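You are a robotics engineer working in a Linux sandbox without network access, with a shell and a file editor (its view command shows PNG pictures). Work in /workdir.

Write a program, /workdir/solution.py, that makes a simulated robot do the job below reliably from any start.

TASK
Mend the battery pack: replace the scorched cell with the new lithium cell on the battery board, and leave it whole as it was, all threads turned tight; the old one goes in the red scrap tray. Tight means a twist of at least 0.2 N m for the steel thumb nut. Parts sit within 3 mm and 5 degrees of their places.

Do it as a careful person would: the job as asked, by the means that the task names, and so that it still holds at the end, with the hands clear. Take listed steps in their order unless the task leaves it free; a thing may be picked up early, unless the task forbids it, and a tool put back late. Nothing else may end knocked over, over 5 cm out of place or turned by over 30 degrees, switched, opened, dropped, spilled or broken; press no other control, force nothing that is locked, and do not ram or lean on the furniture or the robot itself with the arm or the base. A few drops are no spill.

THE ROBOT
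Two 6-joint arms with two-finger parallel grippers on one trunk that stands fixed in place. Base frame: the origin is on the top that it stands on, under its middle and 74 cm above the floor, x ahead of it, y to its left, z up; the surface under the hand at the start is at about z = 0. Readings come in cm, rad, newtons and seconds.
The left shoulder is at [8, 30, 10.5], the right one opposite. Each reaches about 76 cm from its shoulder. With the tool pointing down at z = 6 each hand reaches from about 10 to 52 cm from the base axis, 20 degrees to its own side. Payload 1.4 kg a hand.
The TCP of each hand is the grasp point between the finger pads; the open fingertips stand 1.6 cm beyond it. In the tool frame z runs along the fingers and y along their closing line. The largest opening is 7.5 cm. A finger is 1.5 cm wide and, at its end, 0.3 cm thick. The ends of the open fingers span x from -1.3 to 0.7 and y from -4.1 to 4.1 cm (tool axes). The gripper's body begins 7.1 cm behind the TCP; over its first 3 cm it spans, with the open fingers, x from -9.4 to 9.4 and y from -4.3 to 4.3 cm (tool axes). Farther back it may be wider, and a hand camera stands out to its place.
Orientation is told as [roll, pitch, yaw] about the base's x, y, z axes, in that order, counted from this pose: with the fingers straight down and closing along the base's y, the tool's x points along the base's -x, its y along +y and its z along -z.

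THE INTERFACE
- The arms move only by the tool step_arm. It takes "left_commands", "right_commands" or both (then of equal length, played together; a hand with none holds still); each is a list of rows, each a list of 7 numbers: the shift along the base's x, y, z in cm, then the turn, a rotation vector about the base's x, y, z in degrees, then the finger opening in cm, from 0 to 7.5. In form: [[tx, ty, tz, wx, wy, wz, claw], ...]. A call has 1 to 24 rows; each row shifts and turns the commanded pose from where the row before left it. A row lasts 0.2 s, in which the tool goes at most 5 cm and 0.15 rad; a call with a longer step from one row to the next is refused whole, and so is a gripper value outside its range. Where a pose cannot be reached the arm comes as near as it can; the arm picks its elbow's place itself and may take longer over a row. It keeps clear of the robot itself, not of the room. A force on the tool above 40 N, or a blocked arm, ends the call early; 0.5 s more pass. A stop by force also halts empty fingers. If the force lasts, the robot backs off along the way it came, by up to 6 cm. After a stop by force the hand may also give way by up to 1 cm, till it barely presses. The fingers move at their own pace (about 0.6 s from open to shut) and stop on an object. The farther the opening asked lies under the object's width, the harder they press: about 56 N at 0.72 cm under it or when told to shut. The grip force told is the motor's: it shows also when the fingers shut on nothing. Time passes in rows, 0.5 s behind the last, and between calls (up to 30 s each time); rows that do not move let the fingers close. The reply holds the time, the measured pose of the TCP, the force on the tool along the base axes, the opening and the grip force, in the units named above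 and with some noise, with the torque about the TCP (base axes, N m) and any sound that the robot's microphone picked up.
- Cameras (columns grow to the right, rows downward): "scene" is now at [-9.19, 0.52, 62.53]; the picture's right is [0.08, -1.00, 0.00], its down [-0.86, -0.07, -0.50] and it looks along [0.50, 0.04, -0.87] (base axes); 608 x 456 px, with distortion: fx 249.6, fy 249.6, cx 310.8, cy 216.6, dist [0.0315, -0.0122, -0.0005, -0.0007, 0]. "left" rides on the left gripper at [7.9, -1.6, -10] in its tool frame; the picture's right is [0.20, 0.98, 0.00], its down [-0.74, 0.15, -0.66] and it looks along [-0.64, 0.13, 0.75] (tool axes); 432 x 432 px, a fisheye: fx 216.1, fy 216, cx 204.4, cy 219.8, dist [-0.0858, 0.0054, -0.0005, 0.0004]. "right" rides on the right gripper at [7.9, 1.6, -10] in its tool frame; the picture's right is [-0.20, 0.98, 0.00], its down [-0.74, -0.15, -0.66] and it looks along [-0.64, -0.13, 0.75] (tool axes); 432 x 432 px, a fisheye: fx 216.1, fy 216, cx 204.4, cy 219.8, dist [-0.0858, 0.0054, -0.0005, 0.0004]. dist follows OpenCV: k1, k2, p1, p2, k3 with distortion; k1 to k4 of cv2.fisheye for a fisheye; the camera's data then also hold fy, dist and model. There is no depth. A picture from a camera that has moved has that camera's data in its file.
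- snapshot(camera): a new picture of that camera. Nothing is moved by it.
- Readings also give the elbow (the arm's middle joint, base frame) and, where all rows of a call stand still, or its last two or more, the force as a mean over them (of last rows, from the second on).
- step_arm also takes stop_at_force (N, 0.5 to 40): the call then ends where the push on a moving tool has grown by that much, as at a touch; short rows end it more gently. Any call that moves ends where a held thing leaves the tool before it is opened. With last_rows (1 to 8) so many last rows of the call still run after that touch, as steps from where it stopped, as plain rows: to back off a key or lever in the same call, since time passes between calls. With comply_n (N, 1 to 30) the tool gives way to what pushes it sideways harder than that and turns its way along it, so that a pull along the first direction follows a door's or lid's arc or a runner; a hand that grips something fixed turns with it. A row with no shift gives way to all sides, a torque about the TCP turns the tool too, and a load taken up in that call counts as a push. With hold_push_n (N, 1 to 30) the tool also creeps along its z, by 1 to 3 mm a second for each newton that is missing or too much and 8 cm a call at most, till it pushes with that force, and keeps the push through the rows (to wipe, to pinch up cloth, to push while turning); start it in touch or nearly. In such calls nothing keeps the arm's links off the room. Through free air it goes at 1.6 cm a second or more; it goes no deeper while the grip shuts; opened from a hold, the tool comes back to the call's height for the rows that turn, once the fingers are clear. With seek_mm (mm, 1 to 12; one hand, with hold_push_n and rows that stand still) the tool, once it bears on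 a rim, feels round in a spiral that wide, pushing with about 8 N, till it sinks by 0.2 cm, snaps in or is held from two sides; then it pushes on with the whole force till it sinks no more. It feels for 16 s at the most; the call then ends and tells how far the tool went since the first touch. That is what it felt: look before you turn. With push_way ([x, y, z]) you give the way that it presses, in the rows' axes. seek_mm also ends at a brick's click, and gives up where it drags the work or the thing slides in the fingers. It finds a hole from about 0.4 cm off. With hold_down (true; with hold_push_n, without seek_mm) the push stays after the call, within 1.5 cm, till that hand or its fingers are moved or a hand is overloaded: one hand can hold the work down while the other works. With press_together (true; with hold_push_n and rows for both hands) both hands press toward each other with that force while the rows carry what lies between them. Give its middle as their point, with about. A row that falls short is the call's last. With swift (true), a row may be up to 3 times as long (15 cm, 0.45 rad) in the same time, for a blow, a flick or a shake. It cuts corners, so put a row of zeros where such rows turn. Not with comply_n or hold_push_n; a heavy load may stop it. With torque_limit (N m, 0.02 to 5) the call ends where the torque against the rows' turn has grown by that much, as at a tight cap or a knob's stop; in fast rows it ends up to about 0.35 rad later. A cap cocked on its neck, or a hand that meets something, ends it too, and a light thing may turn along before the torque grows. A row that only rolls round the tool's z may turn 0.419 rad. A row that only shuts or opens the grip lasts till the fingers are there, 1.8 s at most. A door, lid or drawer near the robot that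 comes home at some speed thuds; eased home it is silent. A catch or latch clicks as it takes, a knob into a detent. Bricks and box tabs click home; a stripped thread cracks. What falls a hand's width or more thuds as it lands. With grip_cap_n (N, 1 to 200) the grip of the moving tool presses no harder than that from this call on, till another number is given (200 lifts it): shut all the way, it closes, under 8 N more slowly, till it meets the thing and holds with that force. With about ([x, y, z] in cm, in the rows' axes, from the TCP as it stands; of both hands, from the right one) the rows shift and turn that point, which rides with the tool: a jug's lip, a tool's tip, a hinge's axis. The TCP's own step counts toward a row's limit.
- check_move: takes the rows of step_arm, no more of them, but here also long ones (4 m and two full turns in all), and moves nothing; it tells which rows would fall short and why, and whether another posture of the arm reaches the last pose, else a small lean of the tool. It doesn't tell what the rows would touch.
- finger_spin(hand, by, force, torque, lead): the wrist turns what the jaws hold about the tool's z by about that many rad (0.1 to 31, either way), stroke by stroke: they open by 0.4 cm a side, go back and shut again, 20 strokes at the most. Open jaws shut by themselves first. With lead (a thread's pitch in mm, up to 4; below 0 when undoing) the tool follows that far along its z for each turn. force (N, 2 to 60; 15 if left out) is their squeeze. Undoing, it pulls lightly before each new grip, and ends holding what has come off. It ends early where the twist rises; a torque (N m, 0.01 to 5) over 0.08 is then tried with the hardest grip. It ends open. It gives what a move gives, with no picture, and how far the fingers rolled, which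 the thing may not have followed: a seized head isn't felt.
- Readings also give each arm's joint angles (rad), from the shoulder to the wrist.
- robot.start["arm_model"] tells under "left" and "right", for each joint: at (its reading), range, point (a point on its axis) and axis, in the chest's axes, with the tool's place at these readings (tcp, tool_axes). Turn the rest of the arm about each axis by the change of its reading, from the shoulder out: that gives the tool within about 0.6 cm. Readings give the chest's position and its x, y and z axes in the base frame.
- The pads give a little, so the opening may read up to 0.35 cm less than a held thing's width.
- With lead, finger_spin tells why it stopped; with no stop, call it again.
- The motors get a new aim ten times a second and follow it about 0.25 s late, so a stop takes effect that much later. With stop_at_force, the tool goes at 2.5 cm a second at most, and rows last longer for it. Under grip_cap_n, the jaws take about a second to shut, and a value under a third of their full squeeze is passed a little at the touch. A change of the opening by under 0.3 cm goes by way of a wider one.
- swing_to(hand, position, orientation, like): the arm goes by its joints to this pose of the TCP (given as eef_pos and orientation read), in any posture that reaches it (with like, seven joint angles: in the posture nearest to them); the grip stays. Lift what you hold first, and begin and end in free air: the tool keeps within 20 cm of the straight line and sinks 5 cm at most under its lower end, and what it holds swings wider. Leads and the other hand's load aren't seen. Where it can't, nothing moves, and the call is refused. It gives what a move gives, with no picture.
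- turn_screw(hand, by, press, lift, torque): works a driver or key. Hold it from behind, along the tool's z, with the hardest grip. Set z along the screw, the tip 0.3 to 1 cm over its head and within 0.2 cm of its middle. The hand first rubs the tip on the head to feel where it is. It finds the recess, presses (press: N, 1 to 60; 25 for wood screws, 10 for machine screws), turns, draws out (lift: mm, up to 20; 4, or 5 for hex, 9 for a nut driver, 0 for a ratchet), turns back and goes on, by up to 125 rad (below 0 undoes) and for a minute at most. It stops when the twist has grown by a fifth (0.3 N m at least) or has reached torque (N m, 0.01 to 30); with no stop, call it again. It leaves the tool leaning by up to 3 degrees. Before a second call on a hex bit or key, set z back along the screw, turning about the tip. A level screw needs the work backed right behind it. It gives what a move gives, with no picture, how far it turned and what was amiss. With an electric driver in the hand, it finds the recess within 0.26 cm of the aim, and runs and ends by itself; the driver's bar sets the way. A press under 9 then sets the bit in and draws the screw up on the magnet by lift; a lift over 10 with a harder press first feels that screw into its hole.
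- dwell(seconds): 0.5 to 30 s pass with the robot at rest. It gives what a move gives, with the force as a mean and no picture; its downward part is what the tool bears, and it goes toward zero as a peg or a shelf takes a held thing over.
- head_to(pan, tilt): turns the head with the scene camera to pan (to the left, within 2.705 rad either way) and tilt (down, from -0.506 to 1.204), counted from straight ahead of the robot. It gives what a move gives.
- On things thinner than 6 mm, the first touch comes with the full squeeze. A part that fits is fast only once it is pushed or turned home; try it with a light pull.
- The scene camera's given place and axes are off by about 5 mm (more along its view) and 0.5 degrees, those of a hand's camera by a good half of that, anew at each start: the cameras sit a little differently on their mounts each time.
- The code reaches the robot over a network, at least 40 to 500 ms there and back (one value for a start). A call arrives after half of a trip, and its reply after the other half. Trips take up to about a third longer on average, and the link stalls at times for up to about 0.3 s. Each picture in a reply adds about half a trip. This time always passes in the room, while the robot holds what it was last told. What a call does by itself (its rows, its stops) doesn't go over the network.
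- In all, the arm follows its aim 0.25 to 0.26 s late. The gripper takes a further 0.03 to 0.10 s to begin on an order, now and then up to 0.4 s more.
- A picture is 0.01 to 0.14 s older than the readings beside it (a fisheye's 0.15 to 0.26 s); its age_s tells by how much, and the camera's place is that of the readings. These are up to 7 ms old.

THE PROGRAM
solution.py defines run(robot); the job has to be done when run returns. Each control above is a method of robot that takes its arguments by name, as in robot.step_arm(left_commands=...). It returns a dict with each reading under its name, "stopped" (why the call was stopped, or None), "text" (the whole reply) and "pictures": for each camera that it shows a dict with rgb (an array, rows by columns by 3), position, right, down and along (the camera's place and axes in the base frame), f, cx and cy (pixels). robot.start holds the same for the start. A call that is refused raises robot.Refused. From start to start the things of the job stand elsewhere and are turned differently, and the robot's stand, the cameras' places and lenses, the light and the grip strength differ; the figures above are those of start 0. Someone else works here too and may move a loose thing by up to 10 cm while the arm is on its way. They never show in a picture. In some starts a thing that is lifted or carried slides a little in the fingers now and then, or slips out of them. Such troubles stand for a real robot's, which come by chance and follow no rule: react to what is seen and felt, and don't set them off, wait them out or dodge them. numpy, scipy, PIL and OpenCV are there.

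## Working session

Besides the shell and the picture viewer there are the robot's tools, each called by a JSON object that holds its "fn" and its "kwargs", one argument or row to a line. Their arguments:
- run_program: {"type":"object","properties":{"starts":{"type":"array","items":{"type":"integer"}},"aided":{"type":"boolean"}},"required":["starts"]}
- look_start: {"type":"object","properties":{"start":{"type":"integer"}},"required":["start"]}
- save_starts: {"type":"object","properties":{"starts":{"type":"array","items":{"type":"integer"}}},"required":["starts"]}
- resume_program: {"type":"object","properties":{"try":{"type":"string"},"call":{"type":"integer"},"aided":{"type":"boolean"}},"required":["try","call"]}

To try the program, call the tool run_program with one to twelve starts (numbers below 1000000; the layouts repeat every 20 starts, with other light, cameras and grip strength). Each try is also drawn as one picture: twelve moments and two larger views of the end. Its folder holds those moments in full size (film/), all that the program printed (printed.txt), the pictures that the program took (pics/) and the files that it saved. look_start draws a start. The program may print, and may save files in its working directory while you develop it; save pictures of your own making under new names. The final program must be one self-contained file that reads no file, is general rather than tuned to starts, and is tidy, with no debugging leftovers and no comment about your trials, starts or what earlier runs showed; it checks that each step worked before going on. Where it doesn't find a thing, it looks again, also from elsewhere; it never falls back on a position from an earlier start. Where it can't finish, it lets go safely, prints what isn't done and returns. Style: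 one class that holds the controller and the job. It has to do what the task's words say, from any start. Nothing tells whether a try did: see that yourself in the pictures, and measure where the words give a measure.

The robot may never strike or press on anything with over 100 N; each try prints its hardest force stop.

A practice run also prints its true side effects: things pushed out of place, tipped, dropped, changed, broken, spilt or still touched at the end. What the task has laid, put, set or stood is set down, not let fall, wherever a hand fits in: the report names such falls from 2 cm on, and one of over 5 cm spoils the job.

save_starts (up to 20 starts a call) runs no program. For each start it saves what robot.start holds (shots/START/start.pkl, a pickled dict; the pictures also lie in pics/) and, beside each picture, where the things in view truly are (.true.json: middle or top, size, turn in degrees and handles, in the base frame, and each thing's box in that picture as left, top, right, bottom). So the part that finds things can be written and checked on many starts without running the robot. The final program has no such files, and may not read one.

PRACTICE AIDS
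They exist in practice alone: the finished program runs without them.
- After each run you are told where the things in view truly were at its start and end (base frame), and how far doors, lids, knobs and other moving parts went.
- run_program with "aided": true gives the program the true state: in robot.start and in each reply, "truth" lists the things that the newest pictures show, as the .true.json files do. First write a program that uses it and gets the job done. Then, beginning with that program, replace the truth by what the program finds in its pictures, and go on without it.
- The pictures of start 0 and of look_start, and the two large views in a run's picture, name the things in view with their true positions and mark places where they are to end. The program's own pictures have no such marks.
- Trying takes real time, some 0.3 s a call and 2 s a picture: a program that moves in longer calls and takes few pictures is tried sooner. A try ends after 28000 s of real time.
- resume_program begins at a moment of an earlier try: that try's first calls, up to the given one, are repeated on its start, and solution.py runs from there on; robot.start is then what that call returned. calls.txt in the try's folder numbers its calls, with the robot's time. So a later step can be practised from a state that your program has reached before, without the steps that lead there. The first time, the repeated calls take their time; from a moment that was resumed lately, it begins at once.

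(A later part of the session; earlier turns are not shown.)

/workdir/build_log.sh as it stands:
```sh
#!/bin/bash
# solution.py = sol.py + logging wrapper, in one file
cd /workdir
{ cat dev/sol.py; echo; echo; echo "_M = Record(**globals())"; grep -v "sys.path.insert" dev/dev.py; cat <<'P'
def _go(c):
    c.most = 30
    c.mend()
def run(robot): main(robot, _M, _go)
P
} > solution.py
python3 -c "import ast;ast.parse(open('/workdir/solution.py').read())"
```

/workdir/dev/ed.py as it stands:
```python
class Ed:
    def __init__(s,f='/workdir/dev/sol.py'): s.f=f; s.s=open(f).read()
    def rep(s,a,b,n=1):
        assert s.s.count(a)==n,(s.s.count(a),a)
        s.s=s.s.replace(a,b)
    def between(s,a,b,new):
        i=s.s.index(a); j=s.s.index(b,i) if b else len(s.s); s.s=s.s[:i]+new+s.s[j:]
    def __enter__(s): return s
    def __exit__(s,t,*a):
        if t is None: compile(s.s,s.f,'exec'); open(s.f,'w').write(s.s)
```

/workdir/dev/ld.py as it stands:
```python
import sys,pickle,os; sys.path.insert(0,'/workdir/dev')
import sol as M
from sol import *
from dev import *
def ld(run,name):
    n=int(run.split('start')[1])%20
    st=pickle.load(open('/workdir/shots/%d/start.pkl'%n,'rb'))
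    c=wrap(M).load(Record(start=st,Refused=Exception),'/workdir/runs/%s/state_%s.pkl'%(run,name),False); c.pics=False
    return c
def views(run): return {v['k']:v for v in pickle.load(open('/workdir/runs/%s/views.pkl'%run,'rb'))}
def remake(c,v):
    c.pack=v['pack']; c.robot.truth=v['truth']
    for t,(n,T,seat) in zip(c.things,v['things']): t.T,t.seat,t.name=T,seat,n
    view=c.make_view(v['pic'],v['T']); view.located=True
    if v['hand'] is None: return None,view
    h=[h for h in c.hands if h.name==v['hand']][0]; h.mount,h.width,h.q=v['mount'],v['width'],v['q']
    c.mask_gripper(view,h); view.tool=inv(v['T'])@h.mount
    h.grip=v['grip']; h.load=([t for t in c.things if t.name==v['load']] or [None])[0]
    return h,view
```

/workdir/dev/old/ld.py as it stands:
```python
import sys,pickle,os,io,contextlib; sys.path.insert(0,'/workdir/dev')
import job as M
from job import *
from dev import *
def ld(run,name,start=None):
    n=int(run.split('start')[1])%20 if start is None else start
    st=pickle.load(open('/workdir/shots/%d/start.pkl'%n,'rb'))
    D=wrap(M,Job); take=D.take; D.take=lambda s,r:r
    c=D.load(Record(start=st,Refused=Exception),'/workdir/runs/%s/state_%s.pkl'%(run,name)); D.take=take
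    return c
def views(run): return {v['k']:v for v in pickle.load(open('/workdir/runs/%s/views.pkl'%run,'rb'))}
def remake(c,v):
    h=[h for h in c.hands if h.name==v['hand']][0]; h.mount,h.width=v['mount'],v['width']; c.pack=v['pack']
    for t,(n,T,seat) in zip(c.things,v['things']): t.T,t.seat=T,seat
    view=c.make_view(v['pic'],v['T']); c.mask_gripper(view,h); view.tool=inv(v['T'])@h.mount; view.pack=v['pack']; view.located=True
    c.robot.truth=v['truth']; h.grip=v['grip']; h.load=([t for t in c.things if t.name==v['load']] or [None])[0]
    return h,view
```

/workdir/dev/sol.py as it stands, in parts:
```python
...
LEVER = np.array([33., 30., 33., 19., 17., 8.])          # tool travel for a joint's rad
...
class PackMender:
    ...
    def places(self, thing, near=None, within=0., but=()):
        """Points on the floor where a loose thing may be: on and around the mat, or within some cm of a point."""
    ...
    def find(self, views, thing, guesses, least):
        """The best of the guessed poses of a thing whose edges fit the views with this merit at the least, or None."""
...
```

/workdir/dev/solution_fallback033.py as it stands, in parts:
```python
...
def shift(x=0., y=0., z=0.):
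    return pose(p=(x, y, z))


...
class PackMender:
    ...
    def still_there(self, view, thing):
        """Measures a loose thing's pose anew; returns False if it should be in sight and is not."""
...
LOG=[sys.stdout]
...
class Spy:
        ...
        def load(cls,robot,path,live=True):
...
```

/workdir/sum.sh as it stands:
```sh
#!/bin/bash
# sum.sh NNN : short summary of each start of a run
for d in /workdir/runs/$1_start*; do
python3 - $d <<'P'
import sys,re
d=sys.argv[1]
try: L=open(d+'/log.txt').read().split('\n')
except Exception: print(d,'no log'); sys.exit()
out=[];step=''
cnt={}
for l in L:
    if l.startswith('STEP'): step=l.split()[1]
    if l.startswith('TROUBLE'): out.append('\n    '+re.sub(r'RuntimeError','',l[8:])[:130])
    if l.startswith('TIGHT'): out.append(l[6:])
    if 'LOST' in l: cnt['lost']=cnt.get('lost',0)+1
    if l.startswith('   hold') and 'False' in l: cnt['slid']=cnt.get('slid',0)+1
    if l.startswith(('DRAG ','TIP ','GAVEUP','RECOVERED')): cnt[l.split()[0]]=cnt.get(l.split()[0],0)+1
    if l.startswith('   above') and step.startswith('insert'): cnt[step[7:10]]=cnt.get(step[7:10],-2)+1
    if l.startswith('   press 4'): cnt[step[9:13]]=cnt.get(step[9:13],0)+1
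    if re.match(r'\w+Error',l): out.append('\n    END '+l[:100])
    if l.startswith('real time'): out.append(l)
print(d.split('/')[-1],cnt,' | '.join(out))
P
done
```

```bash
cd /workdir; ./sum.sh 033; ls runs | tail -30
```

```text
033_start112 {'new': 1, 'con': 1, 'righ': 1, 'left': 1} True turns 0.01 -0.01 | True turns -0.12 -0.13 | real time 1784 cpu 35 sim 1315.9
033_start113 {'new': 3, 'con': 1, 'slid': 1, 'righ': 1, 'left': 1} True turns -0.04 -0.07 | 
    screw_on_leftnut ('the left nut is the other way up') # 524 t 876.0 | 
    screw_on_leftnut ('the left nut is the other way up') # 530 t 887.6 | 
    screw_on_leftnut ('the left nut is the other way up') # 537 t 899.1 | 
    screw_on_leftnut ('the left nut is the other way up') # 543 t 910.7 | 
    screw_on_leftnut ('the left nut is the other way up') # 550 t 922.6 | 
    screw_on_leftnut ('the left nut is the other way up') # 556 t 934.2 | True turns -0.30 -0.30 | real time 1665 cpu 44 sim 1209.3
033_start114 {'slid': 1, 'new': 1, 'con': 1, 'righ': 1, 'TIP': 1, 'left': 1} True turns -0.04 -0.05 | 
    screw_on_leftnut ('the left nut slipped out of the fingers') # 517 t 1036.9 | True turns -0.35 -0.35 | real time 1966 cpu 41 sim 1476.7
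033_start115 {'slid': 1, 'lost': 7} 
    scrap ('the scorched cell slipped out of the fingers') # 294 t 608.3 | 
    insert_newcell ('the new cell slipped out of the fingers') # 363 t 716.1 | 
    insert_newcell ('the new cell is not to be seen') # 426 t 824.7 | 
    insert_newcell ('the new cell is not to be seen') # 489 t 936.7 | 
    insert_newcell ('the new cell is not to be seen') # 551 t 1045.4 | 
    insert_newcell ('the new cell is not to be seen') # 613 t 1153.2 | 
    insert_newcell ('the new cell is not to be seen') # 676 t 1263.4 | 
    insert_newcell ('the new cell is not to be seen') # 738 t 1370.2 | 
    insert_newcell ('the new cell is not to be seen') # 800 t 1477.9 | real time 1648 cpu 117 sim 1483.0
033_start116 {'new': 1, 'con': 1, 'righ': 1, 'left': 4} False turns 0.14 0.02 | True turns -0.01 -0.07 | True turns -0.05 -0.06 | real time 1782 cpu 45 sim 1242.8
033_start117 {'slid': 1, 'new': 1, 'con': 1, 'righ': 1, 'left': 1} False turns 0.31 0.18 | True turns -0.18 -0.20 | False turns 0.26 0.14 | True turns -0.44 -0.44 | real time 1976 cpu 34 sim 1394.6
033_start118 {'lost': 6, 'new': 1, 'con': 1, 'righ': 1, 'left': 1} False turns 0.20 0.08 | True turns 0.02 -0.04 | True turns -0.06 -0.07 | real time 1790 cpu 33 sim 1336.2
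033_start119 {'slid': 1, 'new': 1, 'con': 1, 'righ': 1, 'left': 1} True turns -0.25 -0.25 | True turns -0.16 -0.17 | real time 1586 cpu 34 sim 1131.9
033_start120 {'slid': 2, 'new': 1, 'con': 1, 'righ': 2, 'left': 1} False turns 0.17 0.05 | True turns -0.14 -0.15 | True turns -0.33 -0.35 | real time 1869 cpu 33 sim 1335.8
033_start121 {'slid': 2, 'new': 1, 'DRAG': 1, 'lost': 1, 'con': 1, 'righ': 1, 'left': 1} 
    take_off_contactbar ('the contact bar slipped out of the fingers') # 280 t 561.7 | 
    screw_on_rightnut ('the right nut slipped out of the fingers') # 450 t 885.5 | 
    screw_on_rightnut ('the right nut slipped out of the fingers') # 477 t 926.7 | 
    screw_on_rightnut ('the right nut slipped out of the fingers') # 502 t 964.8 | True turns -0.23 -0.23 | 
    screw_on_leftnut ('the left arm was stopped on its way') # 669 t 1292.1 | True turns -0.04 -0.05 | real time 2168 cpu 88 sim 1615.2
033_start122 {'lost': 2, 'slid': 1, 'new': 1, 'con': 1, 'righ': 1, 'left': 1} False turns 0.21 0.09 | True turns 0.00 -0.06 | True turns -0.04 -0.05 | real time 1722 cpu 34 sim 1250.6
033_start123 {'new': 1, 'con': 1, 'righ': 1, 'left': 1} True turns -0.17 -0.17 | True turns -0.15 -0.16 | real time 1652 cpu 35 sim 1237.0
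031_start90
031_start91
031_start92
031_start93
031_start94
031_start95
032_start84
032_start85
032_start86
032_start87
032_start88
032_start89
032_start90
032_start91
032_start92
032_start93
032_start94
032_start95
033_start112
033_start113
033_start114
033_start115
033_start116
033_start117
033_start118
033_start119
033_start120
033_start121
033_start122
033_start123
```

```bash
cd /workdir/dev; python3 - <<'P'
import numpy as np
np.set_printoptions(suppress=True,precision=2,linewidth=200)
R=np.load('flip.npy')
for tilt in (0,180):
    A=R[R[:,0]==tilt]; print(tilt,len(A))
    d=A[:,4]+A[:,5]-A[:,1]-A[:,2]
    print(np.percentile(d,[0,2,10,25,50,75,90,98,100]))
P
grep -n "still_there\|SOUGHT\|examine\|TROUBLE\|PICK" /workdir/runs/033_start113/log.txt | sed -n 1,80p | cut -c1-260
```

```text
0 122
[-1.37 -0.89 -0.67 -0.51 -0.37 -0.28 -0.2  -0.12  0.  ]
180 68
[-0.37 -0.27  0.01  0.14  0.23  0.43  0.65  0.91  0.95]
58:   find 27 still_there right nut True [(52, 1.12), (50, 1.11), (43, 0.84)] [10.28 -9.4   1.7 ] tilt [ 0. -0.] yaw 44.4 
106:   find 48 still_there left nut True [(45, 1.12), (45, 1.11), (47, 1.07)] [10.48 -1.74  1.7 ] tilt [0. 0.] yaw 82.4 
109:PICK contact bar right lean 0.25 side 0.00 yaw 92 claw 5.0 [0.75 0.24 9.2 ] tilt [-0. -0.] yaw 1.8
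121:   find 58 still_there contact bar True [(153, 0.65), (161, 0.68), (28, 0.17), (97, 0.49), (21, 0.12), (21, 0.14)] [ -7.56 -14.01   1.54] tilt [ 0. -0.] yaw 0.3 
124:PICK scorched cell left lean 0.40 side 0.00 yaw -88 claw 4.2 [ 0.58 -1.12  5.45] tilt [-0. -0.] yaw 1.9
136:   find 68 still_there scrap tray True [(83, 0.59), (70, 0.5), (36, 0.26)] [ 1.68 24.02  2.4 ] tilt [-0. -0.] yaw 0.0 
141:   find 72 still_there scorched cell True [(83, 0.85), (82, 0.84)] [ 0.86 23.93  4.65] tilt [ 0. -0.] yaw -29.9 
144:PICK new cell right lean 0.40 side 0.00 yaw 60 claw 4.2 [-8.9  -0.71  4.25] tilt [-0.  0.] yaw -0.5
146:   find 74 still_there new cell True [(89, 0.91), (86, 0.88)] [-8.84 -0.6   4.25] tilt [-0.  0.] yaw 7.6 
148:   find 76 still_there new cell True [(89, 0.91), (89, 0.91)] [-8.85 -0.55  4.25] tilt [-0.  0.] yaw 14.8 
183:PICK contact bar right lean 0.25 side 0.00 yaw 90 claw 5.0 [ -7.56 -14.01   1.54] tilt [ 0. -0.] yaw 0.3
185:   find 98 still_there contact bar True [(184, 0.78), (184, 0.78), (128, 0.65), (120, 0.61), (21, 0.12), (25, 0.13)] [ -7.53 -13.99   1.47] tilt [-0. -0.] yaw 0.2 
187:   find 100 still_there contact bar True [(162, 0.69), (162, 0.69), (14, 0.09), (85, 0.43), (13, 0.11), (19, 0.11)] [ -7.56 -13.99   1.55] tilt [-0.  0.] yaw 0.2 
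205:PICK right nut right lean 0.16 side 0.00 yaw 45 claw 5.0 [10.28 -9.4   1.7 ] tilt [ 0. -0.] yaw 44.4
207:   find 110 still_there right nut True [(47, 1.2), (52, 1.08), (47, 1.2)] [10.25 -9.22  1.7 ] tilt [ 0. -0.] yaw 50.4 
209:   find 112 still_there right nut True [(57, 1.17), (57, 1.17), (40, 0.86)] [10.23 -9.15  1.7 ] tilt [ 0. -0.] yaw 50.4 
270:PICK left nut right lean 0.16 side 0.00 yaw 75 claw 5.0 [10.48 -1.74  1.7 ] tilt [0. 0.] yaw 82.4
272:   find 135 still_there left nut True [(48, 1.31), (48, 1.32), (45, 1.37)] [10.44 -1.64  1.7 ] tilt [0. 0.] FLIP yaw -97.6 
273:TROUBLE screw_on_leftnut RuntimeError('the left nut is the other way up') # 524 t 876.0
276:PICK left nut right lean 0.72 side 0.00 yaw 120 claw 5.0 [10.44 -1.64  1.7 ] tilt [0. 0.] FLIP yaw -97.6
278:   find 138 still_there left nut True [(25, 1.0), (54, 1.28), (49, 1.17)] [10.32 -1.75  1.7 ] tilt [-0. -0.] yaw 82.3 
279:TROUBLE screw_on_leftnut RuntimeError('the left nut is the other way up') # 530 t 887.6
282:PICK left nut right lean 0.16 side 0.00 yaw 75 claw 5.0 [10.32 -1.75  1.7 ] tilt [-0. -0.] yaw 82.3
284:   find 141 still_there left nut True [(48, 1.28), (48, 1.28), (46, 1.37)] [10.44 -1.63  1.7 ] tilt [0. 0.] FLIP yaw -97.7 
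285:TROUBLE screw_on_leftnut RuntimeError('the left nut is the other way up') # 537 t 899.1
288:PICK left nut right lean 0.72 side 0.00 yaw 120 claw 5.0 [10.44 -1.63  1.7 ] tilt [0. 0.] FLIP yaw -97.7
290:   find 144 still_there left nut True [(30, 1.04), (53, 1.29), (50, 1.1)] [10.33 -1.78  1.7 ] tilt [-0. -0.] yaw 80.2 
291:TROUBLE screw_on_leftnut RuntimeError('the left nut is the other way up') # 543 t 910.7
294:PICK left nut right lean 0.16 side 0.00 yaw 75 claw 5.0 [10.33 -1.78  1.7 ] tilt [-0. -0.] yaw 80.2
296:   find 147 still_there left nut True [(48, 1.33), (48, 1.33), (45, 1.35)] [10.44 -1.63  1.7 ] tilt [-0.  0.] FLIP yaw -99.8 
297:TROUBLE screw_on_leftnut RuntimeError('the left nut is the other way up') # 550 t 922.6
300:PICK left nut right lean 0.72 side 0.00 yaw 120 claw 5.0 [10.44 -1.63  1.7 ] tilt [-0.  0.] FLIP yaw -99.8
302:   find 150 still_there left nut True [(46, 1.09), (53, 1.26), (51, 1.11)] [10.33 -1.8   1.7 ] tilt [-0. -0.] yaw 79.1 
303:TROUBLE screw_on_leftnut RuntimeError('the left nut is the other way up') # 556 t 934.2
306:PICK left nut right lean 0.16 side 0.00 yaw 75 claw 5.0 [10.33 -1.8   1.7 ] tilt [-0. -0.] yaw 79.1
308:   find 153 still_there left nut True [(48, 1.36), (48, 1.36), (46, 1.35)] [10.33 -1.88  1.7 ] tilt [-0. -0.] yaw 79.1 
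310:   find 155 still_there left nut True [(49, 1.15), (49, 1.16), (49, 1.09)] [10.53 -2.18  1.7 ] tilt [ 0. -0.] yaw 87.6 
```

```bash
cd /workdir; grep -n "TROUBLE" -B14 runs/033_start115/log.txt | cut -c1-250 | sed -n 1,34p; grep -n "stopped on its way" -B8 runs/033_start121/log.txt | cut -c1-330
```

```text
136- look 58 l 96 0.86 51/61  d 0.23 off [ 0.05  0.11 -0.09] [-0.2  0.1  0.2] pack [-0.52  0.06] 8.3 TCP [ 9.79 18.75  6.23] tilt [ 1.9 13.7] yaw -89.4 w 4.56 # 275 t 577.1
137-   find 59 still_there contact bar True [(198, 0.84), (198, 0.84), (17, 0.12), (9, 0.05), (15, 0.09), (9, 0.06)] [10.46 18.12  1.65] tilt [ 0. -0.] yaw 0.1 
138-STATE take_off_contactbar at call 275
139-STEP scrap # 275 t 577.1
140-PICK scorched cell left lean 0.40 side 0.00 yaw -82 claw 4.2 [-0.35 -1.12  5.45] tilt [-0.  0.] yaw 8.3
141- look 60 l 385 0.88 258/307  d 0.07 off [-0.04  0.07 -0.01] [-0.1  0.1 -0.1] pack [-0.45  0.06] 7.8 TCP [-0.64 -0.41 14.44] tilt [-3.  22.1] yaw -82.2 w 4.17 # 280 t 584.6
142- look 61 l 335 0.85 217/273  d 0.08 off [-0.11 -0.05 -0.09] [ 0.  -0.  -0.2] pack [-0.46  0.1 ] 7.9 TCP [-0.49 -0.34 11.34] tilt [-3. 22.] yaw -82.4 w 4.17 # 282 t 587.1
143-   trim [ 0.02 -0.02 -0.1 ] -> [ 0.02 -0.02 -0.1   0.  ] in 0
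144- look 62 l 227 0.83 153/196  d 0.14 off [ 0.05  0.   -0.  ] [ 0.1 -0.1 -0.1] pack [-0.46  0.04] 7.9 TCP [-0.4  -0.26  8.3 ] tilt [-3.3 22.2] yaw -82.2 w 1.82 # 285 t 591.5
145- look 63 l 274 0.88 185/221  d 0.08 off [ 0.06  0.03 -0.02] [ 0.2 -0.   0.1] pack [-0.47  0.05] 7.8 TCP [-0.48 -0.17  9.92] tilt [-2.9 21.8] yaw -82.2 w 1.76 # 287 t 594.6
146-WAY [ 6.44  0.88 -0.  ]
147- look 64 l 293 0.73 188/298  d 0.06 off [-0.08 -0.09 -0.11] [ 0.4  0.3 -0.4] pack [-0.35  0.02] 8.0 TCP [ 5.39 -0.86 11.18] tilt [-22.3  -2.6] yaw 7.5 w 1.76 # 291 t 602.6
148-   hold 65 scorched cell False [(47, 0.78), (56, 0.97), (55, 0.95), (34, 0.49)] d [-0.01  0.02  0.  ] [-0.2 -1.4  0.1] [ 6.29 -0.76  8.32] tilt [-1.4  0.2] yaw 7.5 
149-   #293 step_arm {} | stopped in row 11 (left hand): the held thing left the tool; the commanded pose is now the measured one |  | w 0.04 g 23.9 F [-1.0, -0.2, -0.6] M [0.09, 0.02, -0.03] t 606.8
150:TROUBLE scrap RuntimeError('the scorched cell slipped out of the fingers') # 294 t 608.3
--
183-STATE scrap at call 344
184-STEP insert_newcell # 344 t 689.6
185-   check_move right hand would fall short: row 3, 4 (row 3: the arm would meet the robot's body; short by 2.7 cm and 0.0 rad
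186-PICK new cell right lean 0.40 side 0.00 yaw 15 claw 4.2 [ -9.63 -23.72   4.25] tilt [ 0. -0.] yaw -2.0
187- look 96 r 442 0.87 244/309  d 0.04 off [-0.13 -0.05  0.15] [ 0.1 -0.1 -0.3] pack [-0.35  0.09] 7.9 TCP [-10.79 -23.96  14.65] tilt [-21.7  -6. ] yaw 15.1 w 4.25 # 350 t 697.7
188-   find 97 still_there new cell True [(92, 0.94), (91, 0.93)] [ -9.7  -23.66   4.25] tilt [-0. -0.] yaw -2.0 
189- look 98 r 393 0.86 246/308  d 0.04 off [0.06 0.01 0.02] [-0.1  0.  -0.1] pack [-0.39  0.09] 7.9 TCP [-10.48 -23.76  10.41] tilt [-21.5  -5.9] yaw 15.0 w 4.25 # 352 t 700.1
190-   find 99 still_there new cell True [(88, 0.9), (88, 0.9)] [ -9.67 -23.64   4.25] tilt [-0. -0.] yaw -2.0 
191-   trim [-0.02 -0.03 -0.05] -> [-0.02 -0.03 -0.05  0.  ] in 0
192- look 100 r 328 0.81 230/302  d 0.03 off [-0.04 -0.04  0.02] [0.2 0.1 0.4] pack [-0.35  0.13] 7.7 TCP [-10.52 -23.86   6.97] tilt [-21.6  -6.1] yaw 15.1 w 1.84 # 355 t 704.6
193- look 101 r 358 0.83 236/307  d 0.03 off [-0.08  0.03 -0.02] [-0.1  0.   0.3] pack [-0.39  0.06] 7.9 TCP [-10.5  -23.82   9.51] tilt [-21.   -5.6] yaw 15.0 w 1.72 # 358 t 709.3
194-   hold 102 new cell True [(52, 0.9), (52, 0.9), (48, 0.74), (31, 0.46)] d [0. 0. 0.] [0. 0. 0.] [ -9.69 -23.63   6.78] tilt [0.7 0.3] yaw 15.0 
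195-WAY [-6.44 -0.89 -0.  ]
196-   #362 step_arm {} | stopped in row 9 (right hand): the held thing left the tool; the commanded pose is now the measured one |  | w 0.0 g 4.8 F [0.1, 1.2, -0.3] M [0.1, -0.01, 0.01] t 714.6
197:TROUBLE insert_newcell RuntimeError('the new cell slipped out of the fingers') # 363 t 716.1
--
219- look 125 l 189 0.9 71/92  d 0.11 off [-0.04 -0.2   0.09] [ 0.1  0.1 -0.2] pack [-0.41 -0.08] 7.4 TCP [ 8.03 19.84 14.31] tilt [-19.    5.1] yaw -14.9 w 7.5 # 403 t 783.7
220-   find 126 spot new cell False [(8, 0.12)]
369-   find 184 still_there left nut True [(42, 0.79), (40, 0.54), (41, 0.79)] [ 7.22 12.25  1.7 ] tilt [0. 0.] yaw -31.3 
370- look 185 l 254 0.93 150/168  d 0.1 off [-0.05 -0.06  0.01] [-0.2 -0.3 -0.1] pack [-1.33  0.36] 7.9 TCP [ 6.51 12.32  5.45] tilt [-8.2  4.7] yaw -30.7 w 5.04 # 659 t 1275.0
371-   find 186 still_there left nut True [(42, 0.9), (42, 0.9), (24, 0.58)] [ 7.21 12.19  1.7 ] tilt [0. 0.] yaw -32.4 
372-   trim [ 0.06  0.11 -0.1 ] -> [ 0.01  0.05 -0.01  0.  ] in 2
373- look 187 l 192 0.93 98/108  d 0.13 off [-0.01  0.07  0.01] [0.2 0.2 0.1] pack [-1.33  0.3 ] 7.9 TCP [ 6.75 12.42  2.9 ] tilt [-8.4  4.4] yaw -30.4 w 2.57 # 664 t 1281.7
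374- look 188 l 242 0.91 140/158  d 0.1 off [ 0.03  0.11 -0.04] [0.3 0.  0.3] pack [-1.35  0.28] 8.0 TCP [ 6.69 12.38  5.91] tilt [-8.6  4.3] yaw -30.3 w 2.54 # 667 t 1286.2
375-   hold 189 left nut True [(28, 0.74), (31, 0.82), (30, 0.79)] d [0. 0. 0.] [0. 0. 0.] [ 7.16 12.08  4.72] tilt [-0.4 -0.5] yaw -30.3 
376-   #668 step_arm {} | None | left hand out of reach, approached as far as the arm can: row 15 (row 15: joint 4 at its end (1 is at the shoulder); short by 0.6 cm and 0.052 rad) | w 2.54 g 32.1 F [2.6, -1.4, 0.8] M [-0.04, -0.02, -0.02] t 1290.7
377:TROUBLE screw_on_leftnut RuntimeError('the left arm was stopped on its way') # 669 t 1292.1
```

```bash
cd /workdir/dev; cat slips.py | head -40; cd ..; grep -l "cell slipped" runs/0{2,3}*/log.txt 2>/dev/null | wc -l; for f in $(grep -l "cell slipped" runs/0{2,3}*/log.txt); do echo $f $(grep -c DROPPING $f); grep "cell slipped\|SOUGHT.*cell\|not to be seen" $f | cut -c1-150 | head -4; done 2>/dev/null | tail -90
```

```text
import sys,re,pickle,glob,numpy as np
np.set_printoptions(suppress=True,precision=1,linewidth=200)
for d in sorted(glob.glob('/workdir/runs/%s_start*'%sys.argv[1])):
    L=open(d+'/log.txt').read().split('\n'); mv=pickle.load(open(d+'/moves.pkl','rb'))
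    calls=open(d+'/calls.txt').read().split('\n')
    for i,l in enumerate(L):
        if l.startswith('TROUBLE') and 'slipped' in l:
            n=int(re.search(r'# (\d+)',l).group(1)); print(d[-7:],l[8:].replace('RuntimeError','').replace(' slipped out of the fingers',''))
            for x in L[max(0,i-4):i]:
                if x.startswith(' look'): print('     look',re.search(r'TCP (\[.*?\])',x).group(1),re.search(r' w .*',x).group(0))
                elif x.startswith('   #'): print('    ',x[:150])
                elif x.startswith('   hold'): print('    ',re.sub(r'  +',' ',x)[:95])
25
SOUGHT new cell [  5.86 -30.98   1.9 ] tilt [ 49.3 -29.3] yaw -63.1  in 7
SOUGHT new cell [  5.79 -31.42   1.9 ] tilt [ 49.5 -28.9] yaw -137.0  in 7
SOUGHT new cell [  5.83 -31.38   1.9 ] tilt [ 49.4 -28.9] yaw -46.0  in 7
runs/030_start66/log.txt 4
TROUBLE cycle_newcell RuntimeError('the new cell slipped out of the fingers') # 25 t 37.0
SOUGHT new cell [ 0.01 -5.82 12.  ] tilt [  0.4 -57.3] yaw -55.7 ERR [0.01 0.08 0.  ] true yaw 89.0 tilt 90 in 14
TROUBLE cycle_newcell RuntimeError('the new cell slipped out of the fingers') # 99 t 146.7
SOUGHT new cell [-14.3   -1.36   1.62] tilt [-56.4   5.6] FLIP yaw 21.6 ERR [-0.    0.04  0.12] true yaw -46.0 tilt 101 in 11
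runs/030_start67/log.txt 3
TROUBLE scrap RuntimeError('the scorched cell slipped out of the fingers') # 342 t 668.4
SOUGHT scorched cell [-5.42 15.33  1.9 ] tilt [-35.1  45.3] yaw 179.6 ERR [-0.02  0.13  0.  ] true yaw -52.0 tilt 90 in 35
runs/030_start68/log.txt 3
TROUBLE cycle_newcell RuntimeError('the new cell slipped out of the fingers') # 25 t 40.3
SOUGHT new cell [1.78 9.25 4.8 ] tilt [ 0. -0.] yaw 0.0 ERR [-0.12  0.15 -0.1 ] true yaw 26.0 tilt 0 in 13
TROUBLE cycle_newcell RuntimeError('the new cell slipped out of the fingers') # 97 t 152.0
SOUGHT new cell [-4.08 -1.08  3.22] tilt [-51.3   0.3] FLIP yaw -34.3 ERR [0.12 0.02 0.02] true yaw 66.0 tilt 117 in 12
runs/030_start69/log.txt 4
TROUBLE scrap RuntimeError('the scorched cell slipped out of the fingers') # 348 t 600.9
SOUGHT scorched cell [-4.13 14.48  1.9 ] tilt [-52.  24.] yaw 177.6 ERR [ 0.07  0.08 -0.  ] true yaw -25.0 tilt 90 in 33
TROUBLE cycle_newcell RuntimeError('the new cell slipped out of the fingers') # 532 t 864.7
SOUGHT new cell [ -3.27 -16.66   1.9 ] tilt [-21.5 -53.1] yaw -124.1 ERR [0.03 0.04 0.  ] true yaw 68.0 tilt 90 in 25
runs/030_start70/log.txt 11
TROUBLE cycle_newcell RuntimeError('the new cell slipped out of the fingers') # 25 t 38.9
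SOUGHT new cell [ -4.59 -11.17   4.25] tilt [0. 0.] yaw 0.0 ERR [ 0.01  0.03 -0.05] true yaw 43.0 tilt 0 in 11
TROUBLE cycle_newcell RuntimeError('the new cell slipped out of the fingers') # 74 t 109.2
SOUGHT new cell [-3.67 -0.71  4.8 ] tilt [0. 0.] yaw -3.2 ERR [ 0.03  0.09 -0.1 ] true yaw 88.0 tilt 0 in 12
runs/030_start71/log.txt 2
TROUBLE scrap RuntimeError('the scorched cell slipped out of the fingers') # 320 t 557.4
SOUGHT scorched cell [-13.15   6.29   0.9 ] tilt [-55.1  15.8] yaw 155.2 ERR [ 0.05  0.59 -0.7 ] true yaw 44.0 tilt 103 in 21
TROUBLE scrap RuntimeError('the scorched cell slipped out of the fingers') # 354 t 605.5
SOUGHT scorched cell [-14.5    3.07   0.9 ] tilt [-54.6  17.4] yaw 92.6 ERR [-0.    0.47 -0.6 ] true yaw -32.0 tilt 100 in 20
runs/030_start72/log.txt 5
TROUBLE cycle_newcell RuntimeError('the new cell slipped out of the fingers') # 26 t 38.0
SOUGHT new cell [ 4.23 -1.49  3.16] tilt [51.8 -0.6] FLIP yaw -166.7 ERR [ 0.03  0.11 -0.04] true yaw -29.0 tilt 117 in 22
SOUGHT new cell [11.92 -5.72  1.9 ] tilt [ 1.4 57.3] yaw 83.5 ERR [ 0.12 -0.02  0.  ] true yaw 89.0 tilt 90 in 10
TROUBLE cycle_newcell RuntimeError('the new cell slipped out of the fingers') # 137 t 200.0
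runs/030_start73/log.txt 1
TROUBLE scrap RuntimeError('the scorched cell slipped out of the fingers') # 331 t 596.8
SOUGHT scorched cell [-3.48 15.4   1.4 ] tilt [-36.5  43.5] yaw 67.6 ERR [ 0.02  0.1  -0.5 ] true yaw -50.0 tilt 90 in 28
runs/030_start74/log.txt 3
TROUBLE cycle_newcell RuntimeError('the new cell slipped out of the fingers') # 27 t 36.6
SOUGHT new cell [-13.94   1.43   0.9 ] tilt [52.4 23.2] yaw 39.3 ERR [ 0.26  0.33 -0.6 ] true yaw -62.0 tilt 79 in 10
SOUGHT new cell [12.19 -6.73  1.9 ] tilt [ 0.  57.3] yaw 122.1 ERR [ 0.09 -0.03  0.  ] true yaw -90.0 tilt 90 in 10
TROUBLE cycle_newcell RuntimeError('the new cell slipped out of the fingers') # 124 t 175.5
runs/030_start75/log.txt 1
TROUBLE scrap RuntimeError('the scorched cell slipped out of the fingers') # 339 t 708.7
SOUGHT scorched cell [22.38  7.67  1.  ] tilt [  5.9 -56.9] yaw -32.1 ERR [ 0.18 -0.13  0.1 ] true yaw -83.0 tilt 90 in 26
runs/030_start76/log.txt 17
TROUBLE cycle_newcell RuntimeError('the new cell slipped out of the fingers') # 25 t 36.1
SOUGHT new cell [-1.08 -1.38 10.6 ] tilt [-11.5  56.1] yaw 116.5 ERR [ 0.02  0.02 -0.  ] true yaw -78.0 tilt 90 in 13
SOUGHT new cell [-7.55 12.11  4.25] tilt [-0. -0.] yaw -6.3 ERR [ 0.05  0.01 -0.05] true yaw -21.0 tilt 0 in 15
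TROUBLE cycle_newcell RuntimeError('the new cell slipped out of the fingers') # 127 t 148.4
runs/030_start77/log.txt 2
TROUBLE scrap RuntimeError('the scorched cell slipped out of the fingers') # 333 t 589.7
SOUGHT scorched cell [ 3.41 25.87  2.3 ] tilt [19.7 53.8] yaw 43.1 ERR [0.11 0.07 0.  ] true yaw 72.0 tilt 90 in 25
runs/031_start85/log.txt 2
TROUBLE scrap RuntimeError('the scorched cell slipped out of the fingers') # 282 t 544.4
SOUGHT scorched cell [-5.87 -1.21  4.25] tilt [ 0. -0.] yaw 5.7 ERR [ 0.03  0.09 -0.05] true yaw -88.0 tilt 0 in 29
runs/031_start89/log.txt 2
TROUBLE scrap RuntimeError('the scorched cell slipped out of the fingers') # 265 t 472.8
SOUGHT scorched cell [ 5.71 10.18  1.9 ] tilt [-30.5  48.5] yaw 147.9 ERR [ 0.01  0.08 -0.  ] true yaw -57.0 tilt 90 in 33
SOUGHT scorched cell [10.57  3.17  1.9 ] tilt [-29.3  49.2] FLIP yaw 152.2 ERR [ 0.07  0.07 -0.  ] true yaw -59.0 tilt 90 in 11
TROUBLE insert_newcell RuntimeError('the new cell slipped out of the fingers') # 360 t 594.8
runs/031_start94/log.txt 2
TROUBLE insert_newcell RuntimeError('the new cell slipped out of the fingers') # 301 t 573.2
SOUGHT new cell [ 6.57 -1.67  4.25] tilt [-0.  0.] yaw 7.8 ERR [ 0.07  0.03 -0.05] true yaw -35.0 tilt 0 in 23
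runs/032_start84/log.txt 2
TROUBLE insert_newcell RuntimeError('the new cell slipped out of the fingers') # 352 t 623.5
SOUGHT new cell [-6.91 -1.62  4.25] tilt [ 0. -0.] yaw 0.0 ERR [-0.01  0.08 -0.05] true yaw -2.0 tilt 0 in 28
runs/032_start85/log.txt 2
TROUBLE scrap RuntimeError('the scorched cell slipped out of the fingers') # 303 t 577.5
SOUGHT scorched cell [-6.25 -0.98  4.25] tilt [-0. -0.] yaw -5.6 ERR [ 0.05  0.02 -0.05] true yaw -90.0 tilt 0 in 53
runs/032_start89/log.txt 2
TROUBLE scrap RuntimeError('the scorched cell slipped out of the fingers') # 298 t 508.4
SOUGHT scorched cell [ 4.54 11.83  2.  ] tilt [-42.4  38.5] yaw -147.8 ERR [-0.06  0.13  0.1 ] true yaw -43.0 tilt 90 in 33
SOUGHT scorched cell [10.72  2.79  1.9 ] tilt [-28.  50.] FLIP yaw -153.4 ERR [ 0.02 -0.11  0.  ] true yaw -60.0 tilt 90 in 11
TROUBLE insert_newcell RuntimeError('the new cell slipped out of the fingers') # 594 t 835.5
runs/032_start94/log.txt 2
TROUBLE insert_newcell RuntimeError('the new cell slipped out of the fingers') # 322 t 607.5
SOUGHT new cell [ 6.94 -1.8   4.25] tilt [0. 0.] yaw 8.8 ERR [ 0.04  0.   -0.05] true yaw -35.0 tilt 0 in 24
runs/032_start95/log.txt 2
TROUBLE scrap RuntimeError('the scorched cell slipped out of the fingers') # 312 t 582.8
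SOUGHT scorched cell [ 5.68 -0.52  4.25] tilt [-0.  0.] yaw 7.3 ERR [-0.02 -0.02 -0.05] true yaw -84.0 tilt 0 in 68
TROUBLE scrap RuntimeError('the scorched cell slipped out of the fingers') # 374 t 680.1
SOUGHT scorched cell [ 5.06 16.31  1.9 ] tilt [50.1 27.7] yaw 71.5 ERR [-0.04  0.11 -0.  ] true yaw 29.0 tilt 90 in 34
runs/033_start115/log.txt 0
TROUBLE scrap RuntimeError('the scorched cell slipped out of the fingers') # 294 t 608.3
SOUGHT scorched cell [ 6.11 14.75  1.95] tilt [-38.5  42.5] yaw 47.4  in 40
TROUBLE insert_newcell RuntimeError('the new cell slipped out of the fingers') # 363 t 716.1
TROUBLE insert_newcell RuntimeError('the new cell is not to be seen') # 426 t 824.7
```

```bash
cd /workdir/dev; python3 - <<'P'
import pickle,numpy as np
np.set_printoptions(suppress=True,precision=3,linewidth=200)
mv=pickle.load(open('/workdir/runs/033_start121/moves.pkl','rb'))
m=[x for x in mv if x['n']==669][0]
print(m['q0']); print(m['aims']); print(m['q'], m['sag'])
st=pickle.load(open('/workdir/shots/1/start.pkl','rb'))
print(np.array(st['arm_model']['left']['range']))
P
```

```text
[0.613 0.387 1.622 1.051 1.603 0.117]
[[0.62  0.393 1.619 1.074 1.613 0.253]
 [0.635 0.377 1.557 1.14  1.625 0.388]
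 [0.644 0.368 1.539 1.174 1.631 0.456]
 [0.653 0.36  1.52  1.208 1.638 0.524]
 [0.662 0.353 1.501 1.241 1.644 0.593]
 [0.672 0.345 1.481 1.276 1.651 0.662]
 [0.692 0.331 1.441 1.345 1.664 0.802]
 [0.714 0.319 1.397 1.415 1.678 0.943]
 [0.738 0.305 1.383 1.458 1.691 1.086]
 [0.764 0.287 1.431 1.469 1.705 1.231]
 [0.793 0.27  1.451 1.483 1.718 1.38 ]
 [0.809 0.262 1.461 1.489 1.725 1.455]
 [0.826 0.254 1.47  1.496 1.732 1.531]
 [0.843 0.246 1.476 1.506 1.739 1.609]
 [0.862 0.239 1.481 1.517 1.745 1.687]
 [0.862 0.239 1.481 1.517 1.745 1.687]
 [0.862 0.239 1.481 1.517 1.745 1.687]
 [0.862 0.239 1.481 1.517 1.745 1.687]]
[0.861 0.266 1.448 1.524 1.747 1.617] [0. 0. 0. 0. 0. 0.]
[[-2.583  3.019]
 [-1.536  2.059]
 [ 0.     0.   ]
 [ 0.035  3.054]
 [-1.536  1.536]
 [ 0.035  3.107]
 [-2.059  2.059]]
```

```bash
cd /workdir/dev; cat > e35.py <<'P'
from ed import Ed
with Ed() as e:
    e.rep("""        guesses = [(.5, thing.T), *self.guesses([view], thing, self.places(thing, thing.T[:3, 3], 1.5), rests)]
        T = self.find([view], thing, guesses, .45)
""","""        guesses = [(.5, thing.T), *self.guesses([view], thing, self.places(thing, thing.T[:3, 3], 1.5), rests)]
        guesses = [(score - .15 * (T[:3, 2] @ thing.T[:3, 2] < 0), T) for score, T in guesses]    # a flip is unlikely
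        T = self.find([view], thing, guesses, .45)
""")
    e.rep("""                hand.aim, hand.sag, done = hand.q.copy(), np.zeros(6), False
""","""                done = not reply['stopped'] and (abs(hand.q - aims[-1]) * LEVER).max() < 1.5
                hand.aim, hand.sag = hand.q.copy(), np.zeros(6)
""")
P
python3 e35.py && python3 unused.py sol.py; awk 'length>120' sol.py; diff sol_033.py sol.py; cat t87.py | head -40
```

```text
unused run
unused __init__
unused var make_view self
unused var find_edges self
unused var finger_outline self
unused var mask_gripper self
unused var blue_score self
unused var read_pose self
unused var chain self
unused var rests self
unused var disc_likeness self
unused var bulk self
unused var placings self
unused var grasp_at self
unused var spin_pose self
unused var twist self
['pose', 'project', '__init__', 'pack_outline', 'finger_outline', 'make_hand']
773c773,774
<                 hand.aim, hand.sag, done = hand.q.copy(), np.zeros(6), False
---
>                 done = not reply['stopped'] and (abs(hand.q - aims[-1]) * LEVER).max() < 1.5
>                 hand.aim, hand.sag = hand.q.copy(), np.zeros(6)
1107a1109
>         guesses = [(score - .15 * (T[:3, 2] @ thing.T[:3, 2] < 0), T) for score, T in guesses]    # a flip is unlikely
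from ld import *
LOG[0]=sys.stdout
import time
def offline(c):
    c.passes=lambda *a:True; c.make_way=lambda h:None
    for h in c.hands: h.q=h.zero.copy()
    c.travel=lambda h,g,claw=None:print('   travel',h.name,fmt(M,g),'tip',apply(g,TIP)); c.look=lambda h:None; c.move=lambda *a,**k:None; c.trim=lambda *a:None; c.seek=lambda t:None
for run,name,which,T in (('031_start88','t2','bar',None),('031_start93','t2','bar',shift(5.61,3.05,1.5)),('030_start77','t3','bar',None),('031_start93','t2','bar',shift(-5.61,1,1.5)),('031_start93','t2','bar',shift(3.2,1,2.05)),('030_start75','t2','old',None)):
    c=ld(run,name); offline(c); t=getattr(c,which)
    if T is not None: t.T=T
    print(run); t0=time.time()
    try: c.push_out(t)
    except RuntimeError as e: print(e)
    print('%.1fs'%(time.time()-t0))
for run in ('031_start84','031_start86','031_start87','031_start95'):
    c=ld(run,'withdraw'); offline(c); h=[h for h in c.hands if h.load is not None][0]; print(run,fmto(c.free_spot(h,h)),apply(inv(h.grip),TIP))
```

```bash
cd /workdir/dev; cat > t91.py <<'P'
from ld import *
LOG[0]=sys.stdout
run='033_start113'; V=views(run); c=ld(run,'screw_on_rightnut')
for k in (134,137,140,143,146,149,152,154):
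    h,view=remake(c,V[k])
    nut=c.nuts[1]
    nut.T=shift(*nut.T[:3,3])
    print(k,c.still_there(view,nut))
P
python3 t91.py 2>&1 | cut -c1-200
```

```text
   find 134 still_there left nut True [(47, 1.31), (47, 1.32), (47, 1.37)] [10.34 -1.88  1.7 ] tilt [-0. -0.] yaw 0.0 
134 True
   find 135 still_there left nut True [(54, 1.29), (55, 1.29), (50, 1.15)] [10.32 -1.75  1.7 ] tilt [-0. -0.] yaw -0.2 
137 True
   find 136 still_there left nut True [(48, 1.29), (47, 1.29), (45, 1.37)] [10.34 -1.89  1.7 ] tilt [-0. -0.] yaw 0.0 
140 True
   find 137 still_there left nut True [(53, 1.26), (53, 1.26), (51, 1.09)] [10.33 -1.78  1.7 ] tilt [ 0. -0.] yaw -2.4 
143 True
   find 138 still_there left nut True [(48, 1.33), (48, 1.33), (45, 1.35)] [10.34 -1.88  1.7 ] tilt [0. 0.] yaw 0.0 
146 True
   find 139 still_there left nut True [(53, 1.26), (53, 1.26), (51, 1.11)] [10.33 -1.8   1.7 ] tilt [-0.  0.] yaw -0.8 
149 True
   find 140 still_there left nut True [(48, 1.37), (48, 1.37), (45, 1.35)] [10.33 -1.87  1.7 ] tilt [-0. -0.] yaw -0.0 
152 True
   find 141 still_there left nut True [(49, 1.15), (49, 1.15), (49, 1.1)] [10.53 -2.18  1.7 ] tilt [0. 0.] yaw 6.8 
154 True
```

```bash
cd /workdir; cp dev/sol.py dev/sol_034.py; ./build_log.sh
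```

```text
(no output)
```

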